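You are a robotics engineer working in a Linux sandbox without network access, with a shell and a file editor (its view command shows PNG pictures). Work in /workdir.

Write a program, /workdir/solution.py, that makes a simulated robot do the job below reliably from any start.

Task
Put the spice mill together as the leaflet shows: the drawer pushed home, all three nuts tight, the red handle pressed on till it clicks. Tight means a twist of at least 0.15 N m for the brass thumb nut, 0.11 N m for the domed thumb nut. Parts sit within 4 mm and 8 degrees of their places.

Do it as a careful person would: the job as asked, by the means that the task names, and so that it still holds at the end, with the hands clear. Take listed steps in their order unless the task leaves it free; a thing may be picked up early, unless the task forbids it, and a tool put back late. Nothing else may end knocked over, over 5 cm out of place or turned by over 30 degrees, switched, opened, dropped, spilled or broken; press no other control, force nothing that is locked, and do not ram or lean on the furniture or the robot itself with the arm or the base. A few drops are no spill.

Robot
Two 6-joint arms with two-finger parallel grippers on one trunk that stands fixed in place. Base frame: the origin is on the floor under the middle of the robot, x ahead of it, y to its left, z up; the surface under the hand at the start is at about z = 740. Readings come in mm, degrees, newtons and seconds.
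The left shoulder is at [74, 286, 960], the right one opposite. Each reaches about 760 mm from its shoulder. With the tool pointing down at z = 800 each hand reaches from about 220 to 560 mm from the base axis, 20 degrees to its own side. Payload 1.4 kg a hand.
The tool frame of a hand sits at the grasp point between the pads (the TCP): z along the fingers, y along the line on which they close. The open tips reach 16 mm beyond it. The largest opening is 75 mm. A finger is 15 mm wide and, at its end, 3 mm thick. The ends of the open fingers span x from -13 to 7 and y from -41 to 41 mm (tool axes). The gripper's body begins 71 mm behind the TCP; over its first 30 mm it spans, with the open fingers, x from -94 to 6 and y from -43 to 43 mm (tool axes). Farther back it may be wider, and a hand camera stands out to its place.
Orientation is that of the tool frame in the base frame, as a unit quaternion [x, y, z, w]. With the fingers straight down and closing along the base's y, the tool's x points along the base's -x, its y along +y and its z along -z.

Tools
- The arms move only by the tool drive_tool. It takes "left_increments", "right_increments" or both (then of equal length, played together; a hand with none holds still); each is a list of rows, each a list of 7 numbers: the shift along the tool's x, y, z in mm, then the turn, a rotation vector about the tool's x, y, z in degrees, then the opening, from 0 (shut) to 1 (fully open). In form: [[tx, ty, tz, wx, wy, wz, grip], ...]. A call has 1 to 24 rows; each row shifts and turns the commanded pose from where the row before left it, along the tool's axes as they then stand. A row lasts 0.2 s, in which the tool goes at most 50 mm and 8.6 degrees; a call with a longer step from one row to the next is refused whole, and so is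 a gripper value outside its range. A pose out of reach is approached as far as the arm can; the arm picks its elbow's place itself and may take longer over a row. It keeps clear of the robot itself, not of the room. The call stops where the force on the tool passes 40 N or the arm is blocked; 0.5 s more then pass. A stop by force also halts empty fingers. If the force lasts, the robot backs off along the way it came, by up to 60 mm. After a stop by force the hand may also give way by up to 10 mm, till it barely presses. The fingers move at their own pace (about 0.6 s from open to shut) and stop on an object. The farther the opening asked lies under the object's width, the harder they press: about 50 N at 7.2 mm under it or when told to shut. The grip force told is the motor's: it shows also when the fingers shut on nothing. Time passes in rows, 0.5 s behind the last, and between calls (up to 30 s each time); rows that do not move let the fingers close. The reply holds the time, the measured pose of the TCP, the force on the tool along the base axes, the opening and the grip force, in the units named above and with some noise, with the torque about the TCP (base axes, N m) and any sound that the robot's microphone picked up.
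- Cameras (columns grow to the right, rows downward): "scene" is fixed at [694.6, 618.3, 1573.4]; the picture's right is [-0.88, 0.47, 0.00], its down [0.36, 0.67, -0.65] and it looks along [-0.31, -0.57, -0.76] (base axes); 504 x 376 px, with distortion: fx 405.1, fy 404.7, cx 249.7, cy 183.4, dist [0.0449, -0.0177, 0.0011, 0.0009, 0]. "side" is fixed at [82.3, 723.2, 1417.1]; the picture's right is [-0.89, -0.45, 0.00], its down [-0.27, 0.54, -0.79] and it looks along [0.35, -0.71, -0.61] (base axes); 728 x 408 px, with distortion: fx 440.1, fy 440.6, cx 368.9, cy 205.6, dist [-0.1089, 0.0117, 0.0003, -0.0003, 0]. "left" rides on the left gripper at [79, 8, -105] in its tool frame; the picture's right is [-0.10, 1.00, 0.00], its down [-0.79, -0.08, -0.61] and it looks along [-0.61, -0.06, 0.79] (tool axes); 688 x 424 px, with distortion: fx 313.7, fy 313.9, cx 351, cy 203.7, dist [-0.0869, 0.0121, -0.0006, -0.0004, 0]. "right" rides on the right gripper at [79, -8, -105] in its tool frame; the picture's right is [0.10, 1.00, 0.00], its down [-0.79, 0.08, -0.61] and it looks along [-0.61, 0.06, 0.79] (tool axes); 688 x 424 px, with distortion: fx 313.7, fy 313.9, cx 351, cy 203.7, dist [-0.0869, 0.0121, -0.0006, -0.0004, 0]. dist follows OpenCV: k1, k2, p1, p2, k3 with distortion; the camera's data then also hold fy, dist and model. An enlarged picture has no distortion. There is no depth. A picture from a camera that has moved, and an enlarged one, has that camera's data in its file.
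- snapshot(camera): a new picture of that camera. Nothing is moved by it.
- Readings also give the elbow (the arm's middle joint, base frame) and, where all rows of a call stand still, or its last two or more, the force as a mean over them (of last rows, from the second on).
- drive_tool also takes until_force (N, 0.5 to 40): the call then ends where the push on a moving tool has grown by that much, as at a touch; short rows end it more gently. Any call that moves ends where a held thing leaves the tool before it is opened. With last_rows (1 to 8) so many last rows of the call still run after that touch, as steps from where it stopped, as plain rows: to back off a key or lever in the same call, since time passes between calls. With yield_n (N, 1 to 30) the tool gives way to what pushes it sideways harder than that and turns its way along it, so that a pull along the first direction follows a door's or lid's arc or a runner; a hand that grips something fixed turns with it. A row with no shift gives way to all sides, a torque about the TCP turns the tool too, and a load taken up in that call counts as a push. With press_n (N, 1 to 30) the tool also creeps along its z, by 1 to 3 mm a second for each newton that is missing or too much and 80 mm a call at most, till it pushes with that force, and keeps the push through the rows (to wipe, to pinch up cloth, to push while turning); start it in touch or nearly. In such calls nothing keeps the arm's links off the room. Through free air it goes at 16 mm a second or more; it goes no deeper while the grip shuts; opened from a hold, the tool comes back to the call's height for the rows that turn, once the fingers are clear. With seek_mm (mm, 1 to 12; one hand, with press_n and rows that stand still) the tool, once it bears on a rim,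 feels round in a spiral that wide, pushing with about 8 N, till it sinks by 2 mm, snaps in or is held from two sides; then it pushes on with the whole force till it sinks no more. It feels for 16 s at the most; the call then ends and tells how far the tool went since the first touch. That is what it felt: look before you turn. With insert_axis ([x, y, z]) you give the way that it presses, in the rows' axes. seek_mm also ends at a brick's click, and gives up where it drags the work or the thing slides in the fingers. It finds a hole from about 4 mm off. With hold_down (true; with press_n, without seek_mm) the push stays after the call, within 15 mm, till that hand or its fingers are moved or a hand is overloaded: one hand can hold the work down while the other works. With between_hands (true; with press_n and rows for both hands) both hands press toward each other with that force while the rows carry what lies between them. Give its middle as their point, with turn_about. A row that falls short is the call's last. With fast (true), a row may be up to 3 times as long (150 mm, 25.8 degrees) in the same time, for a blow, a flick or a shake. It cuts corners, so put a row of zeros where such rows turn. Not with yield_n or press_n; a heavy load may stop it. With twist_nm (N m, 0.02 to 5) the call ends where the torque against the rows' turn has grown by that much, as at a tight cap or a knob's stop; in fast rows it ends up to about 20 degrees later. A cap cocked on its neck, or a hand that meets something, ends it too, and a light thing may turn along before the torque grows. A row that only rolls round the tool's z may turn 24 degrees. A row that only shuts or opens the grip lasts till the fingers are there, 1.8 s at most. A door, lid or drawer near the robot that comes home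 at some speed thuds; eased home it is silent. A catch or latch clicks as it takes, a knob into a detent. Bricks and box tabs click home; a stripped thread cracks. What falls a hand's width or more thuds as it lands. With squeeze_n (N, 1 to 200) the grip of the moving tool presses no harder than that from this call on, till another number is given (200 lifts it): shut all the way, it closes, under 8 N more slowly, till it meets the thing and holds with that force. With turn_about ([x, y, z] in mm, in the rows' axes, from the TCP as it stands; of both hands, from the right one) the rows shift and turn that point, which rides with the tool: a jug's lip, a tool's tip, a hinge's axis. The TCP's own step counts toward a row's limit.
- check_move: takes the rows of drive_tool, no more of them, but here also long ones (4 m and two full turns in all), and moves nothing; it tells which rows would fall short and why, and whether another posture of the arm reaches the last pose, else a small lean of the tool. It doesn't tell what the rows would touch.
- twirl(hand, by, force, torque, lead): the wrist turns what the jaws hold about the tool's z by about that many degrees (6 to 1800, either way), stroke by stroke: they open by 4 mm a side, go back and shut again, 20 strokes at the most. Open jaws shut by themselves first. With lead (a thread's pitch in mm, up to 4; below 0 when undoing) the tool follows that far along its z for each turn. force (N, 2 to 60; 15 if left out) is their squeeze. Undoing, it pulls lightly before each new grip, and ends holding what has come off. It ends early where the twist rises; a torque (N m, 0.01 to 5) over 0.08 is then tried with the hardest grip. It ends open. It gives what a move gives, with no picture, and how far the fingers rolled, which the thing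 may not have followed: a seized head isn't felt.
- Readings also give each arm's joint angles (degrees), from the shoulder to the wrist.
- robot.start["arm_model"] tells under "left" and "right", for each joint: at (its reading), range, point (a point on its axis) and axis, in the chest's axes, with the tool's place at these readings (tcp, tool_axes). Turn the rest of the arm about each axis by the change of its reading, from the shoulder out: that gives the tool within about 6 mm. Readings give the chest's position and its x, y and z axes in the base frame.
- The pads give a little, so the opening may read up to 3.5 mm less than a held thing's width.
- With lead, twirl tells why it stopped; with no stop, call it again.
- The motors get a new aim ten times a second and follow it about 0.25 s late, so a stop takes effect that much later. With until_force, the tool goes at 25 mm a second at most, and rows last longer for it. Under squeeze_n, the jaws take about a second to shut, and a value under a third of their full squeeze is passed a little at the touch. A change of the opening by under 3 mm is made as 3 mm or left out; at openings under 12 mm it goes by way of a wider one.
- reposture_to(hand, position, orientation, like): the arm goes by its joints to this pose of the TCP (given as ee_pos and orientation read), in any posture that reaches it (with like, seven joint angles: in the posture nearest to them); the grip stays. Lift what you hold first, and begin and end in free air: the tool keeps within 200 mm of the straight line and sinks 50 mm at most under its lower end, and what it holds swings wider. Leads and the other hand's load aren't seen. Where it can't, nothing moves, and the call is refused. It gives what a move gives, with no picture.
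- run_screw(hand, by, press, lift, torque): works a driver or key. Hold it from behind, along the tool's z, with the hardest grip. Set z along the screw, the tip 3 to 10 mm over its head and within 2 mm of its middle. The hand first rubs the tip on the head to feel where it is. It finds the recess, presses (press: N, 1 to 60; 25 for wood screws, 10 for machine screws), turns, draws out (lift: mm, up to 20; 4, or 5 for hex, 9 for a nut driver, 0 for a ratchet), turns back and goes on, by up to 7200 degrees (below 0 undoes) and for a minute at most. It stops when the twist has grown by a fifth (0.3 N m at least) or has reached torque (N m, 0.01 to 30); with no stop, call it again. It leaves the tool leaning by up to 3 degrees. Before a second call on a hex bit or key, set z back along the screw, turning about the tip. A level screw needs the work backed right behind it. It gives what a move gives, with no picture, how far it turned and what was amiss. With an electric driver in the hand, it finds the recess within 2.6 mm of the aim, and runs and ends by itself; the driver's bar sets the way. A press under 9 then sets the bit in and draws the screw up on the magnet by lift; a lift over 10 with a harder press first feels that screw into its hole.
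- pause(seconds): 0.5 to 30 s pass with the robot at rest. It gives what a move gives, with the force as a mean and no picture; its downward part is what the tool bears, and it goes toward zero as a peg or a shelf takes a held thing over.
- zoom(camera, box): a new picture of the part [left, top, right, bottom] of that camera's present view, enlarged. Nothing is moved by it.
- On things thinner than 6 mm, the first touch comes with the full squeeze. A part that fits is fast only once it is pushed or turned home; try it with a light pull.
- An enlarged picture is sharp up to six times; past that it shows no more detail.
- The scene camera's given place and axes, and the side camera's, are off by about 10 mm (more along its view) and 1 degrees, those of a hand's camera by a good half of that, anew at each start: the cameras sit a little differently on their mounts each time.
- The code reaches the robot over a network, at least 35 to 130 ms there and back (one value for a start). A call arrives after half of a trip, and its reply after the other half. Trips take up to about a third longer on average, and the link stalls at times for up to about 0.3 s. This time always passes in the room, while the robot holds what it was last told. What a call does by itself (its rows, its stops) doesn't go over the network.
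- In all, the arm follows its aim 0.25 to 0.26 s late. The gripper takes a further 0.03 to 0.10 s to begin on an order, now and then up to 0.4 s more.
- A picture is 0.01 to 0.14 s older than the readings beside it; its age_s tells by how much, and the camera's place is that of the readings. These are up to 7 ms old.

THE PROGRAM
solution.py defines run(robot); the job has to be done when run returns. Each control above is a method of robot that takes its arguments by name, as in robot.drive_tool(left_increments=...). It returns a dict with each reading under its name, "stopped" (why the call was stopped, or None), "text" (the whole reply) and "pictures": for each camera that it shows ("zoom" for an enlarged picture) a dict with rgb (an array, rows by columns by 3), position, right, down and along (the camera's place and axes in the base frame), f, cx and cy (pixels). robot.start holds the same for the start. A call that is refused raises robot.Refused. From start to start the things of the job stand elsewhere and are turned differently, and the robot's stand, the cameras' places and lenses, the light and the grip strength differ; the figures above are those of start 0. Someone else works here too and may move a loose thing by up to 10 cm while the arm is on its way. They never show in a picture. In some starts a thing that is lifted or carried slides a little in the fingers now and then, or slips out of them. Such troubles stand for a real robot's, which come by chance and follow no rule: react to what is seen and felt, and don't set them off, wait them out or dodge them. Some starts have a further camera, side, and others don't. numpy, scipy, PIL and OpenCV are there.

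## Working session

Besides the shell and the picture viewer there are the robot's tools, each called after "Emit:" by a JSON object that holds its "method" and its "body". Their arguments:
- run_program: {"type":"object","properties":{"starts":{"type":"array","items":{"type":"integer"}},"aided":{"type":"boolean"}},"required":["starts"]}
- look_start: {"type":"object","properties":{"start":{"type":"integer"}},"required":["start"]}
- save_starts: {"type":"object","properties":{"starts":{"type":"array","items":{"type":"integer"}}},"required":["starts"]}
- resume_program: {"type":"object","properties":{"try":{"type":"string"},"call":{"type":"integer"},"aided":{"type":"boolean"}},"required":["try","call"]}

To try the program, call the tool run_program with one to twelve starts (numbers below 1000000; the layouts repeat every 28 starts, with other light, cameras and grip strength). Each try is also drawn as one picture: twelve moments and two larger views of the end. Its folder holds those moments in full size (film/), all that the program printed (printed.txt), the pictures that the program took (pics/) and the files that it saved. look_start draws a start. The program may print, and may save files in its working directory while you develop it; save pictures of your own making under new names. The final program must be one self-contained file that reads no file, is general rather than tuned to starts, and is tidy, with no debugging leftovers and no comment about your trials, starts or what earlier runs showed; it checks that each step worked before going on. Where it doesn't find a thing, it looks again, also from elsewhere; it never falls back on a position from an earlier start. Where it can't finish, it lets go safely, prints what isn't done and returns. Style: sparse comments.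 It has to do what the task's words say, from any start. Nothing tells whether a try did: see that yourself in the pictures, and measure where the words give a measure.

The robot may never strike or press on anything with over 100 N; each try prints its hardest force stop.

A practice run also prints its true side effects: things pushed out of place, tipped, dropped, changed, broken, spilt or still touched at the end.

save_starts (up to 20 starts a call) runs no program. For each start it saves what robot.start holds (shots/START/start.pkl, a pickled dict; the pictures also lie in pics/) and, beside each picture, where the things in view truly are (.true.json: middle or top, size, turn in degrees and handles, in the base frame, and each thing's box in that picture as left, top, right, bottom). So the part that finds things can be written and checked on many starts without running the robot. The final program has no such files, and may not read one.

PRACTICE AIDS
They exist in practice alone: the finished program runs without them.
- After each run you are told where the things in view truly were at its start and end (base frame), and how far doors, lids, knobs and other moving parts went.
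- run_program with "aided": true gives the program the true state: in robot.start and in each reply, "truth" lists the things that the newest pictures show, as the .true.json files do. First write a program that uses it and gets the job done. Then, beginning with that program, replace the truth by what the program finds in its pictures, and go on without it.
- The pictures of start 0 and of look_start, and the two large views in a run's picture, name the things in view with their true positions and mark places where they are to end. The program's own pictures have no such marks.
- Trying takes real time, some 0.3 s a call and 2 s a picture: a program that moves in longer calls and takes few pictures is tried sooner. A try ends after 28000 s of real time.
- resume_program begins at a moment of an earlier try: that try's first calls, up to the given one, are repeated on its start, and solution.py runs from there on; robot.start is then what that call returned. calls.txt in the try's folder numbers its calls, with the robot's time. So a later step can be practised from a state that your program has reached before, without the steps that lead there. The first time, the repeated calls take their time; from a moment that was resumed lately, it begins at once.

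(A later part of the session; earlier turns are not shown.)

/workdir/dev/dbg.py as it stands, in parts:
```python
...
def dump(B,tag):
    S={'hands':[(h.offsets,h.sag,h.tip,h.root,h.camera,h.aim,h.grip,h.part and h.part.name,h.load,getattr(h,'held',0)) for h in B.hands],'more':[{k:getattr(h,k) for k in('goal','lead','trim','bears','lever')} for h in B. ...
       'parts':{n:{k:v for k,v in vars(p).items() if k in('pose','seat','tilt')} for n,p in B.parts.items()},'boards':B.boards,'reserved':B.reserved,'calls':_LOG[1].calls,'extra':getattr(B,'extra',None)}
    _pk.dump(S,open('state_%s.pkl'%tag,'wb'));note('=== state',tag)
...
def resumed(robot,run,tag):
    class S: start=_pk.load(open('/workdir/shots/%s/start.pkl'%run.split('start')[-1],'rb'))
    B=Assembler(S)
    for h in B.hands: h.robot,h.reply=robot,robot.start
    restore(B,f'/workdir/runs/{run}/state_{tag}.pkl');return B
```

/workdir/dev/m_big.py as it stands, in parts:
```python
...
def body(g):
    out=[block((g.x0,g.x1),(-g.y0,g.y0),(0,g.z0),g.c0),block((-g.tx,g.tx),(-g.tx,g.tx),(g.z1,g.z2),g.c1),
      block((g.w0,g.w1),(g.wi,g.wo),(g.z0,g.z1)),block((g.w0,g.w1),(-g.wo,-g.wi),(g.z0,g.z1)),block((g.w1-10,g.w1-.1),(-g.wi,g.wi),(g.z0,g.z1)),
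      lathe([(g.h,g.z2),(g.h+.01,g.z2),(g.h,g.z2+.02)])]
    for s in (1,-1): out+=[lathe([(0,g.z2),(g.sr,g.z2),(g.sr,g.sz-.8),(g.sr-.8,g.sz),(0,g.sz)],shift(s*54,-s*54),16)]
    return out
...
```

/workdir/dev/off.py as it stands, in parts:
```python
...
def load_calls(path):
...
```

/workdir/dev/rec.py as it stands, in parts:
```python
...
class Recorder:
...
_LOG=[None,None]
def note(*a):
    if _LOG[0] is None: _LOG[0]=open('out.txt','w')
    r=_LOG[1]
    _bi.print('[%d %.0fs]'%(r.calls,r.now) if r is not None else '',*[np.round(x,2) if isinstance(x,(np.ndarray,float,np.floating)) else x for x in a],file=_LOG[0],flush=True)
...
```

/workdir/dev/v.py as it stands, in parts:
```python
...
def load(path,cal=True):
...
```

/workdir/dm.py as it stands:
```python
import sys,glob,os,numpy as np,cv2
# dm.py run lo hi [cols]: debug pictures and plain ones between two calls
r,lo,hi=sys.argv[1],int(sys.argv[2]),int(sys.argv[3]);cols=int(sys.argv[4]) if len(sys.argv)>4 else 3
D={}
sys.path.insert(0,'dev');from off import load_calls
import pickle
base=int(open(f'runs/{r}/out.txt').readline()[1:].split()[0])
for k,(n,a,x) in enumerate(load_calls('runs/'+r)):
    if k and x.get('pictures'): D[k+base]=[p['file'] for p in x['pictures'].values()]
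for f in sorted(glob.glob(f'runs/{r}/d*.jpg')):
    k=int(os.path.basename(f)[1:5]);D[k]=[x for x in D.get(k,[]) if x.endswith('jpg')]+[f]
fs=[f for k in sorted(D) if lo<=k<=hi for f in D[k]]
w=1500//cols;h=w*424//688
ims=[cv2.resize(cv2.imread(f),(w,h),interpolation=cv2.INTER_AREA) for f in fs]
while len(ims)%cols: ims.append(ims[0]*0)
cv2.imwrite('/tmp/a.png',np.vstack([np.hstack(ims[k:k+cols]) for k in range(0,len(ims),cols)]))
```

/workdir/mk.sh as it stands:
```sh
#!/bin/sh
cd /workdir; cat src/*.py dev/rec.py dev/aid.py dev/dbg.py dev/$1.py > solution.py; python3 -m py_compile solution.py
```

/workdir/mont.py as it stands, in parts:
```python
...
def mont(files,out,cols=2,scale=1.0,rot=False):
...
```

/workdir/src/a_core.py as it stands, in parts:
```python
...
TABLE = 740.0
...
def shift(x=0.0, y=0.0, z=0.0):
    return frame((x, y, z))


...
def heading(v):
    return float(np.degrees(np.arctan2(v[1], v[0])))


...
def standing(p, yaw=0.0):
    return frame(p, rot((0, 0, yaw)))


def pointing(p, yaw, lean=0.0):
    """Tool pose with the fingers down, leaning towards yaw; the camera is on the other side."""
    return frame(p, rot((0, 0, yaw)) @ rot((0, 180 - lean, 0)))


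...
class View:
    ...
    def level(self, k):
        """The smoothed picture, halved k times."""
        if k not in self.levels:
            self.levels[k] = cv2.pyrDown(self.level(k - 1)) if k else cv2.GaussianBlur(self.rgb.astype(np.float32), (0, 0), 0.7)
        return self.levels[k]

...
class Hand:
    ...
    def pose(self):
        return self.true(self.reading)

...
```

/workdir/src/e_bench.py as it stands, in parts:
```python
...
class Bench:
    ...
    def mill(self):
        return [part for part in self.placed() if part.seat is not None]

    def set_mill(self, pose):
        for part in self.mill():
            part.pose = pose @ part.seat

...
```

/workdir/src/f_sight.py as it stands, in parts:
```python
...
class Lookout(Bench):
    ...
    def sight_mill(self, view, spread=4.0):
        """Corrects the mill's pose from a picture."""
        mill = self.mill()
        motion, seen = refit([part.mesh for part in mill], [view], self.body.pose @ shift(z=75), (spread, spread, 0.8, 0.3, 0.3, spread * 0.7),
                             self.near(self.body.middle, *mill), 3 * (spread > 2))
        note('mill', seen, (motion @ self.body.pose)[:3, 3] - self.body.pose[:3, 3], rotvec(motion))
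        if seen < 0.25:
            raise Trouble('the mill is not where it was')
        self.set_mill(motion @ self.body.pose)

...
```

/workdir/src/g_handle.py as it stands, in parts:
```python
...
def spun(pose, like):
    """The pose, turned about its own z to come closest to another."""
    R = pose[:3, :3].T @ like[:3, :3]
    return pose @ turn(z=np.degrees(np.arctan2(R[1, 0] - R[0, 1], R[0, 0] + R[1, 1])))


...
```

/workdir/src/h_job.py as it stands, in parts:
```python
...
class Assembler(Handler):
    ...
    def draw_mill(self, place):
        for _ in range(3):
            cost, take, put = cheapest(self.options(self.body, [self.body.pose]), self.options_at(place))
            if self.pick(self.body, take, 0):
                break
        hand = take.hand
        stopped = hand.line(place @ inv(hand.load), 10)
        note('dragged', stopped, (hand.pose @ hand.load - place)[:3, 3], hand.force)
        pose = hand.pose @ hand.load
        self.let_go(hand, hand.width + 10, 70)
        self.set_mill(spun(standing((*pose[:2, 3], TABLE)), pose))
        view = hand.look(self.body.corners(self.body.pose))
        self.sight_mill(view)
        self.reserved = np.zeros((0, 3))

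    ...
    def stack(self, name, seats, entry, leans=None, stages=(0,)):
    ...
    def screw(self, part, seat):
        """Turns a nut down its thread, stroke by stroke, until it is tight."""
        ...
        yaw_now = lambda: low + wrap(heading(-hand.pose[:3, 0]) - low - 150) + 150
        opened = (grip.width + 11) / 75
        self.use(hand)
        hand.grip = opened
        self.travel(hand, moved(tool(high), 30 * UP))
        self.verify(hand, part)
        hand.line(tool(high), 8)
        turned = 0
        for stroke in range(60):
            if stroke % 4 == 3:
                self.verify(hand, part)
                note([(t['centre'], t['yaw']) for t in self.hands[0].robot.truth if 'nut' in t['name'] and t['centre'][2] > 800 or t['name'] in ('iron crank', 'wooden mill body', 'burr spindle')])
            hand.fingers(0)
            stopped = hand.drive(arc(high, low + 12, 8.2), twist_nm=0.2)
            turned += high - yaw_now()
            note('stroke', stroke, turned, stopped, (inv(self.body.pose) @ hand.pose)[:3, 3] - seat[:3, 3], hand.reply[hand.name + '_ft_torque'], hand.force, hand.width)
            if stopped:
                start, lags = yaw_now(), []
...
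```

```bash
cd /workdir; grep -v -E "load|\] mill|\(\[" runs/018_start1/out.txt | sed 's/trim.*//; s/stopped in row/STOP/; s/(right hand).*measured one//' | cut -c1-160; python3 dm.py 018_start1 440 490 3
```

```text
[332 0s] route second brass nut right 34 1.19 1.19 True [ 469.35 -226.62  829.77] 1.0
[334 737s] inspect second brass nut 0.82 [-0.82  0.8  -0.57] [-0.1  -0.07  0.  ]
[339 746s] pick second brass nut right 34 off [3.13 1.19 0.54] [1.84 0.94 0.41] width 21.6 [ 1.2 -0.8  0.4]
[347 762s] above [ 0.46  1.46 15.3 ] 
[351 771s] above [ 0.43 -0.61 15.7 ] 
[353 774s] above [-0.32  0.32 14.68] 
[354 776s] sink 4.2 [-1.02 -0.81  0.15] [-0.7 -0.5  1.8]
[355 777s] sink 0 [-0.9  -0.65 -0.15] [-1.8  0.3  4.9]
[359 781s] verify second brass nut 0.8 [-0.94 -0.27  0.49] [-0.23 -0.77 -0.08]
[359 781s] === state nut2on
[359 781s] yaws right 68 -112
[361 784s] verify second brass nut 0.81 [-0.39 -0.13  0.84] [-0.36 -1.02  0.03]
[364 792s] stroke 0 167.06 None [-1.3  -0.86 25.89] [-0.01, -0.19, 0.04] [-0.2 -0.9 -1. ] 21.9
[367 802s] stroke 1 334.2 None [-1.25 -0.89 23.57] [-0.07, 0.01, 0.04] [ 0.3 -0.5  0.7] 21.3
[370 812s] stroke 2 501.51 None [-1.54 -0.69 22.42] [0.0, 0.02, 0.03] [ 1.6 -0.7 -0.4] 21.9
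[372 815s] verify second brass nut 0.83 [-0.44 -0.68  0.26] [-0.42 -0.38  0.24]
[374 822s] stroke 3 668.42 None [-0.47 -0.16 21.64] [-0.04, 0.05, 0.02] [ 3.7 -0.8 -0.5] 21.3
[377 832s] stroke 4 835.49 None [-0.4   0.14 23.28] [0.0, 0.29, 0.03] [ 3.2 -0.5  1.1] 21.6
[380 842s] stroke 5 1002.72 None [-0.87  0.31 21.81] [0.0, 0.1, -0.03] [0.9 0.5 0.3] 21.6
[383 852s] stroke 6 1170.04 None [-0.75  0.33 21.54] [0.06, 0.0, 0.04] [ 1.4 -0.3 -0.4] 21.6
[385 855s] verify second brass nut 0.81 [-0.52 -0.67 -1.82] [-0.25 -0.35  0.11]
[387 862s] stroke 7 1337.19 None [-0.37 -0.31 23.13] [0.01, 0.11, 0.02] [2.1 0.1 1.8] 21.9
[390 872s] stroke 8 1504.74 None [-0.26 -0.06 21.04] [0.02, -0.02, 0.03] [ 1.5 -0.3  0.4] 21.3
[393 882s] stroke 9 1672.05 None [ 0.05 -2.04 21.62] [-0.05, -0.09, 0.07] [ 2.4  1.  -0.9] 21.9
[396 891s] stroke 10 1839.3 None [ 0.18 -0.38 20.51] [0.01, 0.05, 0.02] [ 2.1 -0.6  1.3] 21.6
[398 895s] verify second brass nut 0.82 [-0.57 -0.99 -3.38] [-0.38 -0.13  0.16]
[400 902s] stroke 11 2006.54 None [-0.38  0.02 20.55] [-0.03, -0.22, 0.06] [ 0.8 -0.3 -0.2] 21.6
[403 912s] stroke 12 2172.89 None [-0.01 -0.62 20.82] [0.0, -0.04, 0.06] [ 0.6 -0.2 -0.5] 21.6
[406 918s] >> drive_tool STOP 3 
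[406 918s] stroke 13 2177.19 STOP 3  [ 1.59 -1.08 20.78] [-0.15, -0.24, 0.02] [-0.2  0.3  0.6] 21.6
[409 921s] lags [2.09 2.37 2.67] [0.02, 0.01, 0.32]
[413 925s] verify second brass nut 0.84 [-0.42 -0.53  1.42] [-0.78 -0.48  0.09]
[413 925s] === state nut2
[413 925s] route spacer right 26 0.97 1.91 True [ 417.13 -169.43  866.2 ] 1.0
[415 931s] inspect spacer 0.68 [-0.34 -2.36  0.61] [-0.13  0.06 -0.  ]
[418 935s] pick spacer right 26 off [ 0.   -0.38  0.05] [ 0.6  -0.44  0.6 ] width 14.3 [-0.7 -0.3 -0.2]
[426 949s] above [-0.57  0.95 52.23] 
[429 955s] above [ 0.14 -0.36 52.41] 
[430 957s] sink 42.6 [-1.55 -0.32 40.09] [0.5 0.  0.1]
[431 959s] sink 25 [-0.43  0.37 21.89] [-0.2 -0.7  0.3]
[432 962s] sink 0 [-0.38  0.45 -1.12] [ 1.  -0.3  1.9]
[436 965s] verify spacer 0.74 [-0.98  0.21 -0.27] [ 0.05 -0.31  0.02]
[436 965s] === state spacer
[436 965s] route wheel right 10 0.6 0.7 True [ 416.36 -170.71  878.9 ] 1.0
[438 971s] inspect wheel 0.83 [ 0.12 -0.43 -0.37] [-0.12 -0.01  0.  ]
[443 981s] pick wheel right 10 off [ 0.14  0.22 -0.73] [-0.02  0.08 -0.69] width 31.9 [-1.4 -1.6  0.2]
[450 993s] above [ 0.29 -1.02 41.05] 
[452 996s] above [-0.24 -0.15 41.1 ] 
[453 998s] sink 30.6 [-0.89 -0.4  27.87] [-0.8 -0.9 -0.6]
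[454 1000s] sink 15 [-0.57 -0.17 13.57] [ 0.1 -0.1  0.3]
[455 1002s] sink 0 [ 0.16  0.75 -0.77] [ 1.6 -0.6  0.6]
[459 1006s] verify wheel 0.77 [-0.21  0.19  0.29] [ 0.82 -0.48 -0.03]
[459 1006s] === state wheel
[459 1006s] route crank right 10 1.01 1.04 True [ 417.86 -170.53  887.74] 1.0
[461 1012s] inspect crank 0.76 [ 1.13 -0.64  0.52] [0.23 0.23 0.2 ]
[465 1018s] pick crank right 10 off [0.14 0.56 0.06] [-0.19  0.4   0.02] width 21.1 [-0.4 -0.4  0.9]
[471 1027s] above [-0.01  1.08 31.75] 
[474 1033s] above [-0.03  0.15 32.19] 
[475 1035s] sink 21.6 [-0.36 -0.53 18.02] [-0.3 -0.8 -1.4]
[476 1037s] sink 10 [-0.17 -0.07  7.92] [ 0.2  0.4 -0.9]
[477 1039s] sink 0 [ 0.11  0.32 -0.29] [ 0.  -0.1  2.1]
[481 1042s] verify crank 0.75 [-0.35 -0.24 -0.23] [ 2.54 -0.01 -1.  ]
[481 1042s] === state crank
```

View /tmp/a.png

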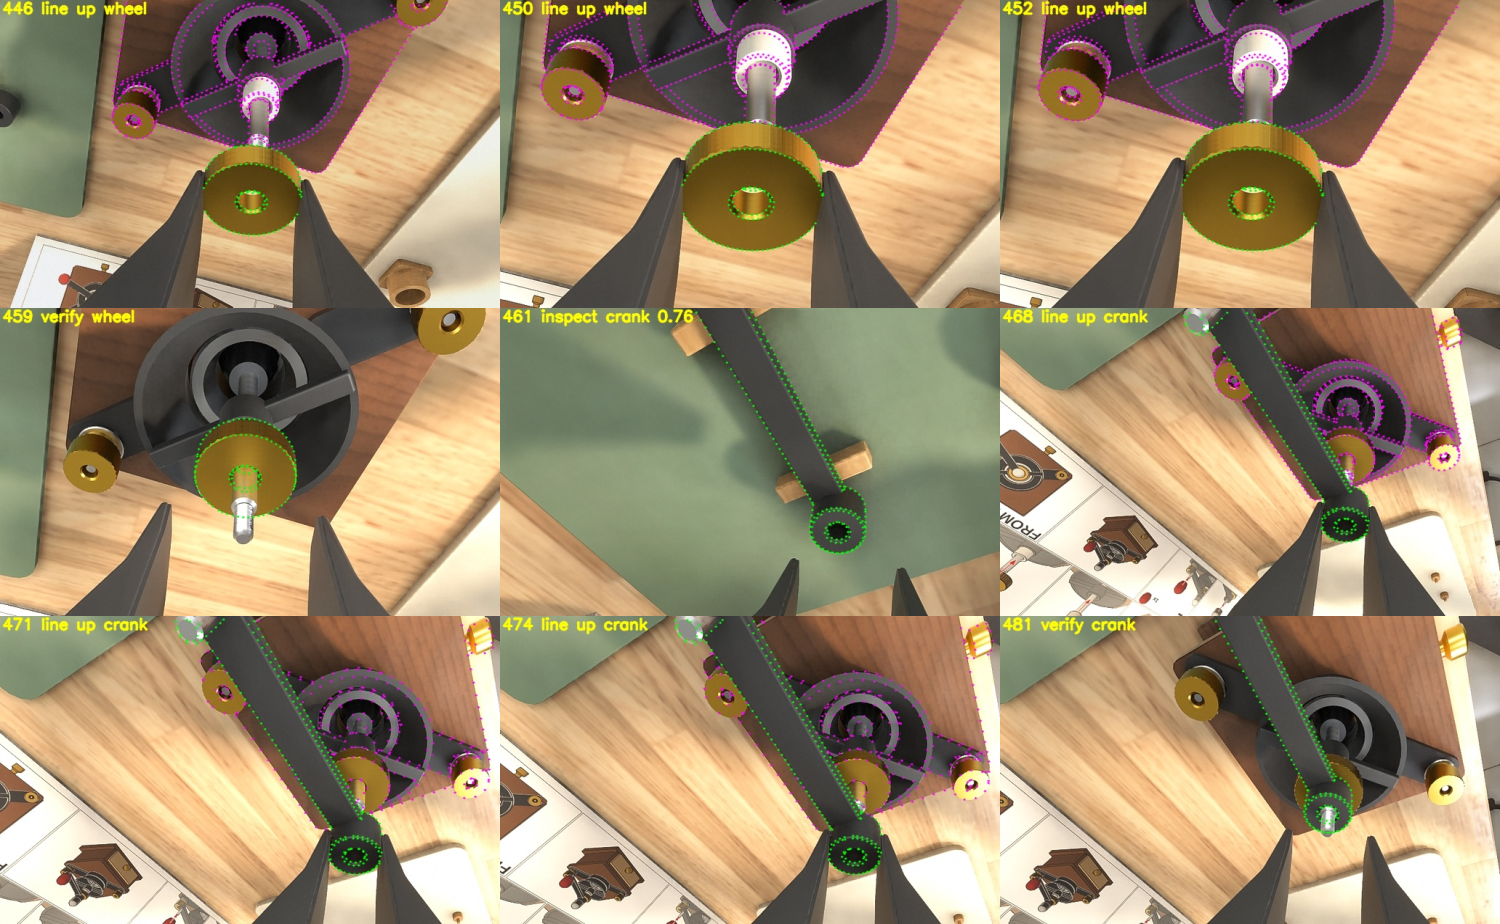

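```bash
cd /workdir; cat > dev/r2.py <<'E'
def run(robot):
    robot=_LOG[1]=Recorder(robot)
    B=resumed(robot,'018_start1','crank')
    try:
        B.stack('domed nut',[shift(z=169)],6.6);dump(B,'domeon')
        B.screw(B.parts['domed nut'],shift(z=163));dump(B,'dome')
    except Exception:
        import traceback;note(traceback.format_exc())
E
sed -i 's/for stroke in range(60)/for stroke in range(16)/; s/if stroke % 4 == 3/if stroke % 2 == 1/' src/h_job.py; ./mk.sh r2
```

```text
(no output)
```

Emit:
{"method": "resume_program", "body": {"try": "018_start1", "call": 481, "aided": true}}

```text
start 1: the program ran to its end; ended at 1089 s after 23 calls; force stops 0; side effects: mill acorn is still touched; picture: runs/019_start1/film.png
truly, at the start (base frame, mm): wooden mill body middle [573.0, -106.0, 790.0], turned -94.0 degrees; mill drawer middle [420.0, -442.0, 771.0], turned -24.0 degrees; ring burr middle [512.0, 47.0, 764.0], turned -117.0 degrees; burr spindle middle [642.0, 88.0, 814.0], turned -89.0 degrees; iron hopper middle [554.0, 312.0, 775.0], turned 74.0 degrees; washer middle [431.0, 170.0, 759.0], turned -89.0 degrees; washer middle [430.0, 230.0, 759.0], turned -89.0 degrees; white spacer middle [629.0, -307.0, 756.0], turned -85.0 degrees; brass setting wheel middle [440.0, -185.0, 744.0], turned -118.0 degrees; iron crank middle [564.0, -357.0, 771.0], turned -90.0 degrees; brass thumb nut middle [596.0, 108.0, 760.0], turned -84.0 degrees; brass thumb nut middle [473.0, 128.0, 760.0], turned 96.0 degrees; domed thumb nut middle [376.0, -210.0, 751.0], turned 1.0 degrees; red crank handle middle [408.0, -327.0, 763.0], turned 44.0 degrees; green parts board middle [539.0, -405.0, 749.0], turned -90.0 degrees; cream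 parts board middle [541.0, 191.0, 760.0], turned -89.0 degrees
truly, at the end (base frame, mm): wooden mill body middle [429.0, -161.0, 790.0], turned -90.0 degrees; mill drawer middle [402.0, -162.0, 773.0], turned -90.0 degrees; ring burr middle [428.0, -161.0, 814.0], turned -134.0 degrees; burr spindle middle [429.0, -162.0, 854.0], turned -121.0 degrees; iron hopper middle [429.0, -162.0, 841.0], turned -45.0 degrees; washer middle [374.0, -106.0, 821.0], turned -91.0 degrees; washer middle [483.0, -215.0, 821.0], turned -90.0 degrees; white spacer middle [429.0, -161.0, 872.0], turned -61.0 degrees; brass setting wheel middle [430.0, -162.0, 883.0], turned -120.0 degrees; iron crank middle [429.0, -204.0, 896.0], turned -91.0 degrees; brass thumb nut middle [374.0, -107.0, 833.0], turned -26.0 degrees; brass thumb nut middle [482.0, -215.0, 833.0], turned 46.0 degrees; domed thumb nut middle [434.0, -160.0, 928.0], turned -59.0 degrees; red crank handle middle [408.0, -327.0, 763.0], turned 44.0 degrees; green parts board middle [539.0, -405.0, 749.0], turned -90.0 degrees; cream parts board middle [540.0, 191.0, 760.0], turned -89.0 degrees
```

```bash
cd /workdir; cat > show.sh <<'E'
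#!/bin/sh
# show.sh run [pattern to leave out]
grep -v -E "${2:-NOTHING}" /workdir/runs/$1/out.txt | sed 's/trim.*//; s/stopped in row/STOP/; s/(\(right\|left\) hand).*measured one//' | cut -c1-190
E
chmod +x show.sh; ./show.sh 019_start1; python3 dm.py 019_start1 481 520 3
```

```text
[481 0s] route domed nut right 10 0.77 0.77 True [ 417.94 -170.47  908.88] 1.0
[483 1047s] inspect domed nut 0.5 [-0.17  2.03  0.37] [ 0.14 -0.1  -0.  ]
[488 1057s] pick domed nut right 10 off [0.6  0.97 0.41] [ 0.08  0.11 -0.15] width 20.5 [-0.8 -0.1 -0.7]
[491 1062s] load domed nut 0.72 [-0.95 -0.05 -0.51] [ 0.04  0.27 -0.04]
[491 1062s] mill 0.59 [0.1  1.01 0.89] [0.04 0.06 0.28]
[496 1072s] load domed nut 0.64 [ 0.01 -0.01 -0.04] [ 0.04  0.35 -0.02]
[496 1072s] mill 0.47 [ 0.43 -0.63  1.93] [0.01 0.29 0.14]
[496 1072s] above [-1.62  2.3  -1.62] 
[500 1080s] load domed nut 0.67 [ 0.01  0.   -0.05] [ 0.01  0.03 -0.01]
[500 1080s] mill 0.32 [ 1.34 -1.16  6.01] [-0.08  0.19  0.15]
[500 1080s] above [ -1.31   5.52 -20.44] 
[504 1089s] load domed nut 0.65 [-0.04 -0.02 -0.02] [-0.02  0.2  -0.  ]
[504 1089s] mill 0.18 [ 0.36 -0.81 13.06] [-0.23 -0.08  0.69]
[504 1089s] Traceback (most recent call last):
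  File "solution.py", line 1507, in run
    B.stack('domed nut',[shift(z=169)],6.6);dump(B,'domeon')
    ~~~~~~~^^^^^^^^^^^^^^^^^^^^^^^^^^^^^^^^
  File "solution.py", line 1353, in stack
    self.approach(hand, seat, goal.tool, entry)
    ~~~~~~~~~~~~~^^^^^^^^^^^^^^^^^^^^^^^^^^^^^^
  File "solution.py", line 1207, in approach
    tool = self.line_up(hand, seat, like, (entry + 3.5) * UP)
  File "solution.py", line 1187, in line_up
    self.sight_mill(view, 3.0 if first else 1.0)
    ~~~~~~~~~~~~~~~^^^^^^^^^^^^^^^^^^^^^^^^^^^^^
  File "solution.py", line 1078, in sight_mill
    raise Trouble('the mill is not where it was')
<run_path>.Trouble: the mill is not where it was
```

View /tmp/a.png

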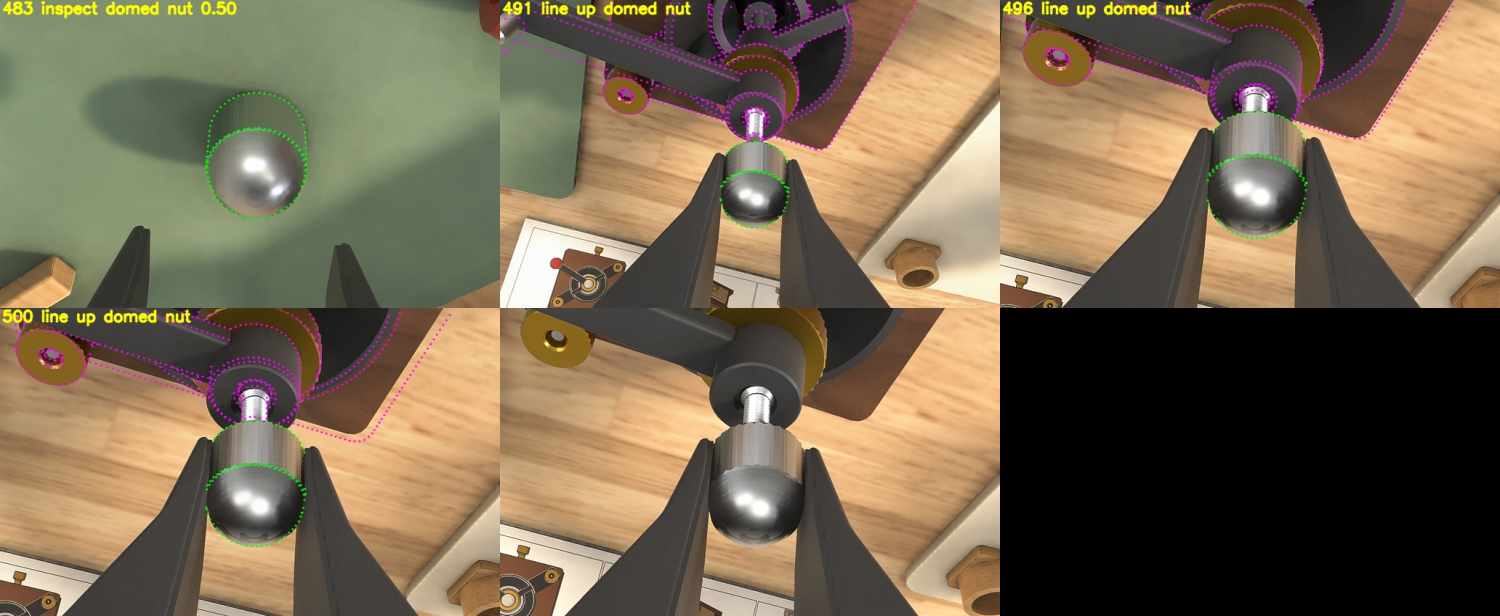

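```bash
cd /workdir/dev; export OMP_NUM_THREADS=1; cat > y2.py <<'E'
from v import *
C=load_calls('/workdir/runs/019_start1')
S=pickle.load(open('/workdir/runs/018_start1/state_crank.pkl','rb'));print(S['parts']['body']['pose'])
for k,(n,a,r) in enumerate(C):
    if n=='drive_tool': print(481+k,len(a['right_increments']),r['right_ee_pos'],r['right_contact_force'],r['right_joint angles'] if 'right_joint angles' in r else [x for x in r if 'joint' in x],r['stopped'])
E
python3 y2.py; grep -h '\] mill' ../runs/018_start1/out.txt | awk '{print $1,$4,$5,$6,$7,$8,$9}' | tr '\n' ';'
```

```text
[[   1.      0.03    0.01  416.52]
 [  -0.03    1.     -0.   -169.91]
 [  -0.01    0.      1.    740.58]
 [   0.      0.      0.      1.  ]]
482 13 [481.0, -337.9, 812.7] [1.8, -0.6, 0.1] [-3.6, 37.3, 0.0, 93.0, 39.6, 81.9, -53.6] None
484 3 [480.8, -333.2, 785.4] [0.7, -0.1, 0.9] [-3.0, 40.1, 0.0, 95.2, 34.6, 81.9, -53.1] None
485 4 [480.3, -333.4, 771.8] [-0.5, -0.5, 0.7] [-3.0, 41.7, 0.0, 96.1, 32.1, 81.9, -53.1] None
486 10 [481.5, -333.5, 771.3] [0.2, -0.5, 0.5] [-3.0, 41.8, 0.0, 96.0, 31.9, 81.9, -53.1] None
487 10 [479.9, -332.3, 769.9] [0.6, -0.5, 0.0] [-2.9, 41.9, 0.0, 96.1, 31.9, 81.9, -53.0] None
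488 2 [480.8, -332.6, 770.5] [-0.8, -0.1, -0.7] [-2.9, 42.0, 0.0, 95.8, 32.2, 81.9, -53.0] None
489 6 [481.1, -332.1, 812.3] [1.6, -0.9, 0.1] [-2.8, 37.7, 0.0, 92.4, 40.2, 82.0, -53.0] None
490 12 [427.7, -155.4, 951.0] [1.7, 0.3, 0.1] [21.1, 24.6, 0.0, 80.4, 61.6, 89.9, 2.9] None
492 3 [427.4, -155.9, 939.6] [2.7, 2.1, 0.0] [21.0, 24.3, 0.0, 83.3, 58.7, 89.7, 2.9] None
493 10 [428.3, -155.7, 938.0] [1.8, -0.4, 0.9] [21.0, 24.3, 0.0, 83.7, 58.1, 89.9, 2.8] None
494 10 [429.0, -156.5, 936.6] [-0.5, -0.2, -0.1] [20.9, 24.6, 0.0, 83.7, 57.9, 89.9, 2.6] None
495 10 [429.0, -154.6, 938.1] [0.9, 0.5, 0.0] [21.3, 24.9, 0.0, 82.9, 58.6, 90.2, 2.8] None
497 10 [431.7, -154.0, 937.0] [-0.4, 0.2, 1.1] [21.3, 24.2, 0.0, 84.1, 56.7, 90.2, 2.7] None
498 10 [431.8, -154.6, 936.7] [-0.3, -0.8, 4.5] [21.0, 24.1, 0.0, 84.4, 56.4, 90.0, 2.9] None
499 10 [431.6, -153.8, 936.6] [0.4, -0.4, 5.4] [21.1, 24.1, 0.0, 84.4, 56.4, 89.9, 2.8] None
501 10 [433.0, -153.9, 935.3] [-2.3, -1.1, 14.5] [21.4, 22.9, 0.0, 86.5, 54.0, 90.7, 2.4] None
502 10 [433.1, -153.8, 935.1] [-1.9, 0.0, 15.6] [21.5, 22.4, 0.0, 87.4, 53.0, 90.9, 2.3] None
503 10 [433.0, -153.2, 935.2] [-2.3, -0.6, 16.5] [21.6, 22.4, 0.0, 87.4, 52.9, 90.9, 2.3] None
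[342 0.7 [-2.39 1.24 -0.33] [-0.06 0.04;[347 0.56 [ 0.15 -0.6 0.2 ];[351 0.57 [-0.04 0.61 0.24] [0.09 0.1;[353 0.58 [ 0.08 -0.01 -0.03] [0.02;[359 0.65 [-0.19 0.53 0.02] [-0.04 -0.13;[361 0.69 [ 1.17 0.7 -1.31] [-0.1;[372 0.67 [-0.26 0.14 0.12] [-0.02 -0.16;[385 0.62 [-0.17 0.06 -0.18] [-0.05 -0.02;[398 0.62 [ 0.38 -0.29 0.15] [-0.07;[413 0.66 [ 0.63 -1.07 0.05] [;[421 0.71 [-0.62 0.13 0.28] [-0.11 -0.1;[426 0.71 [-0.17 -1.55 0.62] [-0.23 0.14;[429 0.7 [-0.28 0.27 0.38] [-0.07 -0.07;[436 0.57 [ 0.54 -0.75 -0.59] [;[446 0.67 [1.6 0.53 0.05] [ 0.18;[450 0.62 [-0.73 1.06 -0.23] [0.11 0.13;[452 0.62 [-0.3 0.26 0.07] [0.07 0.08;[459 0.66 [ 0.64 -1.02 -0.04] [-0.1;[468 0.78 [-0.49 1.64 -0.24] [-0.03 0.03;[471 0.76 [-0.04 -1.15 -0.1 ] [;[474 0.78 [-0.16 -0.02 -0.01] [ 0.03;[481 0.67 [ 0.58 -0.02 0.18] [;
```

```bash
cd /workdir; python3 - <<'E'
s=open('src/f_sight.py').read()
s=s.replace('''        mill = self.mill()
        motion, seen''','''        mill = self.mill()
        self.set_mill(level(self.body.pose @ shift(z=75), TABLE))
        motion, seen''')
open('src/f_sight.py','w').write(s)
s=open('src/a_core.py').read()
s=s.replace('''def pointing(''','''def level(pose, height):
    """The pose, set upright at a height."""
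    return standing((*pose[:2, 3], height), heading(pose[:2, 0] + (pose[1, 1], -pose[0, 1])))


def pointing(''')
open('src/a_core.py','w').write(s)
s=open('src/h_job.py').read()
s=s.replace("spun(standing((*pose[:2, 3], TABLE)), pose)","level(pose, TABLE)")
open('src/h_job.py','w').write(s)
s=open('dev/r2.py').read()
s=s.replace("    try:","    B.set_mill(level(B.body.pose,TABLE))\n    try:")
open('dev/r2.py','w').write(s)
E
./mk.sh r2
```

```text
(no output)
```

Emit:
{"method": "resume_program", "body": {"try": "018_start1", "call": 481, "aided": true}}

```text
start 1: the program ran to its end; ended at 1293 s after 100 calls; force stops 0; side effects: none; picture: runs/020_start1/film.png
truly, at the start (base frame, mm): wooden mill body middle [573.0, -106.0, 790.0], turned -94.0 degrees; mill drawer middle [420.0, -442.0, 771.0], turned -24.0 degrees; ring burr middle [512.0, 47.0, 764.0], turned -117.0 degrees; burr spindle middle [642.0, 88.0, 814.0], turned -89.0 degrees; iron hopper middle [554.0, 312.0, 775.0], turned 74.0 degrees; washer middle [431.0, 170.0, 759.0], turned -89.0 degrees; washer middle [430.0, 230.0, 759.0], turned -89.0 degrees; white spacer middle [629.0, -307.0, 756.0], turned -85.0 degrees; brass setting wheel middle [440.0, -185.0, 744.0], turned -118.0 degrees; iron crank middle [564.0, -357.0, 771.0], turned -90.0 degrees; brass thumb nut middle [596.0, 108.0, 760.0], turned -84.0 degrees; brass thumb nut middle [473.0, 128.0, 760.0], turned 96.0 degrees; domed thumb nut middle [376.0, -210.0, 751.0], turned 1.0 degrees; red crank handle middle [408.0, -327.0, 763.0], turned 44.0 degrees; green parts board middle [539.0, -405.0, 749.0], turned -90.0 degrees; cream parts board middle [541.0, 191.0, 760.0], turned -89.0 degrees
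truly, at the end (base frame, mm): wooden mill body middle [429.0, -162.0, 790.0], turned -90.0 degrees; mill drawer middle [402.0, -163.0, 773.0], turned -90.0 degrees; ring burr middle [428.0, -162.0, 814.0], turned -134.0 degrees; burr spindle middle [429.0, -163.0, 854.0], turned -24.0 degrees; iron hopper middle [429.0, -163.0, 841.0], turned -45.0 degrees; brass setting wheel middle [429.0, -164.0, 883.0], turned 86.0 degrees; iron crank middle [412.0, -203.0, 896.0], turned -113.0 degrees; brass thumb nut middle [374.0, -108.0, 833.0], turned -26.0 degrees; brass thumb nut middle [482.0, -216.0, 833.0], turned 47.0 degrees; domed thumb nut middle [429.0, -165.0, 920.0], turned -16.0 degrees; red crank handle middle [408.0, -327.0, 763.0], turned 44.0 degrees; green parts board middle [539.0, -405.0, 749.0], turned -90.0 degrees; leaflet middle [839.0, -93.0, 873.0], turned -93.0 degrees; cream parts board middle [540.0, 191.0, 760.0], turned -89.0 degrees
```

```bash
cd /workdir; ./show.sh 020_start1 'load|\] mill'; python3 dm.py 020_start1 490 530 4
```

```text
[481 0s] route domed nut right 10 0.73 0.76 True [ 416.52 -169.91  909.  ] 1.0
[483 1049s] inspect domed nut 0.47 [-0.04  0.76  0.65] [-0.26  0.04  0.  ]
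[487 1055s] pick domed nut right 10 off [-0.64  0.12  0.1 ] [-0.32  0.11  0.57] width 20.8 [0.3 1.2 0.2]
[494 1067s] above [-0.18  1.01 10.  ] 
[496 1070s] above [ 0.33  0.22 10.23] 
[497 1073s] sink -0.4 [-0.09  0.47  0.08] [ 0.4 -0.3  2.6]
[498 1074s] sink 0 [-0.09  0.47  0.08] [ 1.2 -0.2  2.8]
[502 1077s] verify domed nut 0.76 [-0.69 -0.4   1.01] [ 0.62 -0.4  -0.1 ]
[502 1077s] === state domeon
[502 1077s] yaws right 136 -104
[504 1083s] verify domed nut 0.85 [ 0.26 -0.66  1.69] [ 0.42  0.68 -0.  ]
[508 1094s] stroke 0 227.55 None [ 0.62  0.26 17.83] [-0.08, -0.01, -0.02] [1.6 0.4 1.6] 20.8
[510 1098s] verify domed nut 0.84 [ 0.28 -0.3   0.88] [0.22 0.44 0.17]
[510 1098s] [([429.0, -161.0, 790.0], -90.0), ([429.0, -162.0, 854.0], 37.0), ([421.0, -119.0, 897.0], 100.0), ([374.0, -107.0, 833.0], -26.0), ([482.0, -215.0, 833.0], 46.0), ([429.0, -161.
[513 1107s] stroke 1 455.34 None [ 0.39  0.23 18.99] [0.04, 0.09, 0.02] [1.4 1.2 1. ] 20.5
[517 1119s] stroke 2 682.82 None [-0.19 -0.03 18.96] [0.03, -0.05, 0.01] [-0.1  0.1  0.6] 20.8
[519 1123s] verify domed nut 0.79 [ 0.3  -0.44  0.89] [0.6  0.35 0.18]
[519 1123s] [([429.0, -161.0, 790.0], -90.0), ([428.0, -162.0, 854.0], 46.0), ([388.0, -176.0, 896.0], -161.0), ([374.0, -107.0, 833.0], -26.0), ([482.0, -215.0, 833.0], 46.0), ([428.0, -162
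[522 1132s] stroke 3 910.14 None [ 0.05  2.52 19.28] [-0.03, -0.02, 0.04] [0.4 0.2 0.5] 20.8
[526 1145s] stroke 4 1137.63 None [ 0.43  2.81 18.33] [0.09, 0.06, 0.0] [2.8 2.  0. ] 20.5
[528 1149s] verify domed nut 0.8 [ 0.15 -0.7   0.61] [0.76 0.45 0.16]
[528 1149s] [([429.0, -161.0, 790.0], -90.0), ([429.0, -162.0, 854.0], -3.0), ([409.0, -200.0, 896.0], -118.0), ([374.0, -107.0, 833.0], -26.0), ([482.0, -215.0, 833.0], 46.0), ([429.0, -163
[531 1158s] stroke 5 1365.36 None [ 0.91  0.85 19.35] [0.03, 0.0, 0.04] [-2.7  0.4  0.3] 20.8
[535 1170s] stroke 6 1592.94 None [ 0.91  0.27 18.67] [0.05, 0.08, 0.02] [1.8 2.1 1. ] 20.5
[537 1174s] verify domed nut 0.82 [ 0.4  -1.05  0.61] [ 0.78  0.92 -0.16]
[537 1174s] [([429.0, -161.0, 790.0], -90.0), ([429.0, -162.0, 854.0], -80.0), ([418.0, -204.0, 896.0], -106.0), ([374.0, -107.0, 833.0], -26.0), ([482.0, -215.0, 833.0], 46.0), ([429.0, -16
[540 1183s] stroke 7 1820.2 None [ 1.06  2.05 18.4 ] [0.0, 0.03, 0.04] [ 0.3  1.8 -0.5] 20.8
[544 1196s] stroke 8 2047.39 None [ 0.55  2.27 19.36] [-0.09, 0.04, -0.01] [2.  2.  1.3] 20.8
[546 1200s] verify domed nut 0.82 [ 0.52 -1.02 -0.01] [0.98 1.17 0.14]
[546 1200s] [([429.0, -162.0, 790.0], -90.0), ([429.0, -162.0, 854.0], -130.0), ([427.0, -206.0, 896.0], -93.0), ([374.0, -107.0, 833.0], -26.0), ([482.0, -216.0, 833.0], 47.0), ([430.0, -16
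[549 1209s] stroke 9 2274.59 None [ 0.48  2.81 19.  ] [0.05, -0.02, 0.02] [-1.8  0.9  0.4] 20.5
[553 1221s] stroke 10 2501.62 None [ 1.08  3.41 18.79] [-0.05, 0.02, 0.07] [1.1 1.8 0.9] 21.1
[555 1225s] verify domed nut 0.81 [ 0.47 -0.91 -0.12] [1.   1.12 0.01]
[555 1225s] [([429.0, -162.0, 790.0], -90.0), ([429.0, -162.0, 854.0], -122.0), ([466.0, -185.0, 896.0], -31.0), ([374.0, -108.0, 833.0], -26.0), ([482.0, -216.0, 833.0], 47.0), ([430.0, -16
[558 1234s] stroke 11 2728.66 None [ 0.43  2.53 18.48] [-0.07, -0.02, 0.02] [-0.8  1.   0.3] 20.5
[562 1247s] stroke 12 2955.86 None [ 0.63  2.62 18.3 ] [-0.03, 0.01, 0.05] [-2.1  1.1 -0.6] 21.1
[564 1251s] verify domed nut 0.82 [ 1.37 -1.62 -0.24] [1.27 1.5  0.1 ]
[564 1251s] [([429.0, -162.0, 790.0], -90.0), ([429.0, -163.0, 854.0], -154.0), ([473.0, -164.0, 896.0], -1.0), ([374.0, -108.0, 833.0], -26.0), ([482.0, -216.0, 833.0], 47.0), ([430.0, -164
[567 1260s] stroke 13 3182.9 None [ 0.85  2.37 19.38] [-0.07, 0.03, 0.02] [ 3.5  2.8 -0.3] 20.5
[571 1272s] stroke 14 3409.62 None [ 1.55  1.82 17.91] [-0.08, -0.02, 0.0] [ 1.   1.4 -0.4] 20.8
[573 1276s] verify domed nut 0.8 [ 0.96 -0.36 -0.31] [0.78 1.26 0.05]
[573 1276s] [([429.0, -162.0, 790.0], -90.0), ([429.0, -163.0, 854.0], 175.0), ([467.0, -142.0, 896.0], 30.0), ([374.0, -108.0, 833.0], -26.0), ([482.0, -216.0, 833.0], 47.0), ([431.0, -164.
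[576 1286s] stroke 15 3636.35 None [ 0.94  2.49 18.17] [0.06, 0.01, 0.03] [1.2 1.8 0.7] 20.8
[580 1293s] >> drive_tool right hand out of reach, approached as far as the arm can: row 3 (row 3: joint 6 at its end (1 is at the shoulder); short by 8.0 mm and 1.0 degrees)
[581 1293s] verify domed nut 0.81 [ 0.68 -1.67  5.84] [1.53 1.03 0.11]
[581 1293s] === state dome
```

View /tmp/a.png

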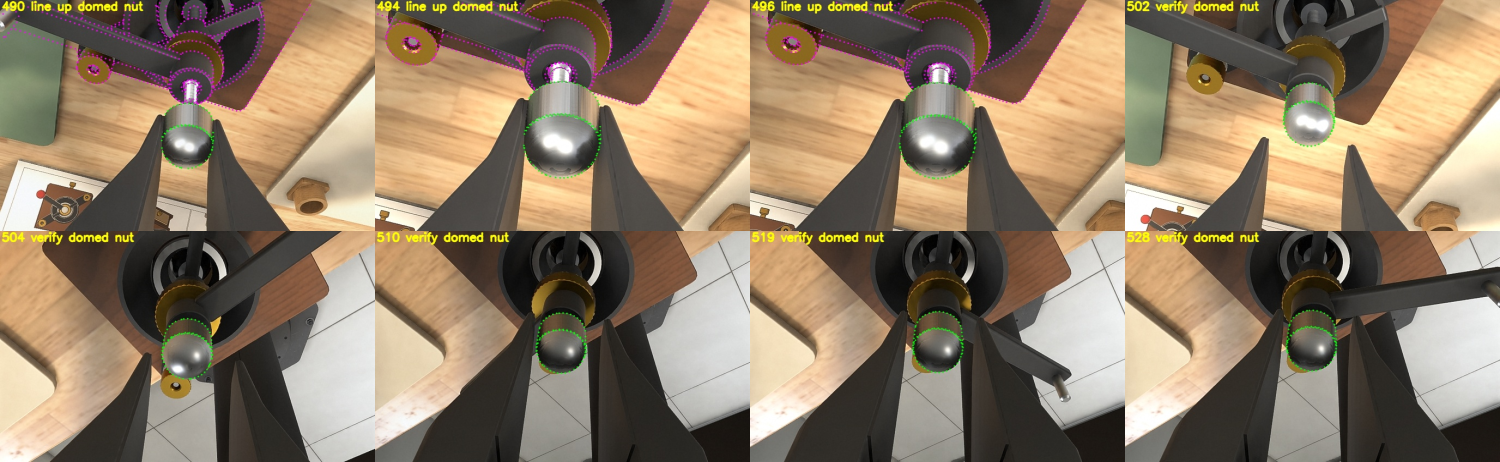

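```bash
cd /workdir; for r in 002_start0 003_start0 004_start0; do echo $r; ls runs/$r/pics/*.png | xargs -n1 basename | tr '\n' ' '; echo; done; cat mont.py; ls /tmp/*.png
```

```text
002_start0
000_left.png 000_right.png 000_scene.png 000_side.png 001_zoom.png 002_zoom.png 003_zoom.png 004_zoom.png 
003_start0
000_left.png 000_right.png 000_scene.png 000_side.png 004_right.png 005_zoom.png 006_zoom.png 007_zoom.png 008_zoom.png 009_zoom.png 010_zoom.png 
004_start0
000_left.png 000_right.png 000_scene.png 000_side.png 006_left.png 007_zoom.png 012_left.png 013_zoom.png 018_left.png 019_zoom.png 024_left.png 025_zoom.png 030_left.png 031_zoom.png 036_left.png 037_zoom.png 041_left.png 042_zoom.png 047_left.png 048_zoom.png 054_right.png 055_zoom.png 059_right.png 060_zoom.png 065_right.png 066_zoom.png 071_right.png 072_zoom.png 077_right.png 078_zoom.png 083_right.png 084_zoom.png 089_right.png 090_zoom.png 095_right.png 096_zoom.png 101_right.png 102_zoom.png 106_right.png 108_zoom.png 113_right.png 114_zoom.png 119_right.png 120_zoom.png 125_right.png 126_zoom.png 130_right.png 131_zoom.png 136_right.png 137_zoom.png 142_right.png 143_zoom.png 
import sys
from PIL import Image, ImageDraw
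def mont(files,out,cols=2,scale=1.0,rot=False):
    ims=[Image.open(f).convert('RGB') for f in files]
    if rot: ims=[i.rotate(180) for i in ims]
    ims=[i.resize((int(i.width*scale),int(i.height*scale)),Image.LANCZOS) for i in ims]
    w=max(i.width for i in ims);h=max(i.height for i in ims)
    rows=(len(ims)+cols-1)//cols
    M=Image.new('RGB',(w*cols,h*rows))
    d=ImageDraw.Draw(M)
    for k,i in enumerate(ims):
        M.paste(i,((k%cols)*w,(k//cols)*h))
        d.text(((k%cols)*w+3,(k//cols)*h+3),'/'.join(files[k].split('/')[-3:]),fill=(255,255,0))
    M.save(out)
if __name__=='__main__':
    mont(sys.argv[4:],sys.argv[1],int(sys.argv[2]),float(sys.argv[3]))
/tmp/a.png
/tmp/b.png
/tmp/m.png
/tmp/m2.png
/tmp/m3.png
/tmp/m4.png
```

```bash
cd /workdir; python3 -c "
from mont import mont
mont(['runs/003_start0/pics/%03d_zoom.png'%k for k in range(5,11)],'/tmp/a.png',2,1.0,True)"
```

```text
(no output)
```

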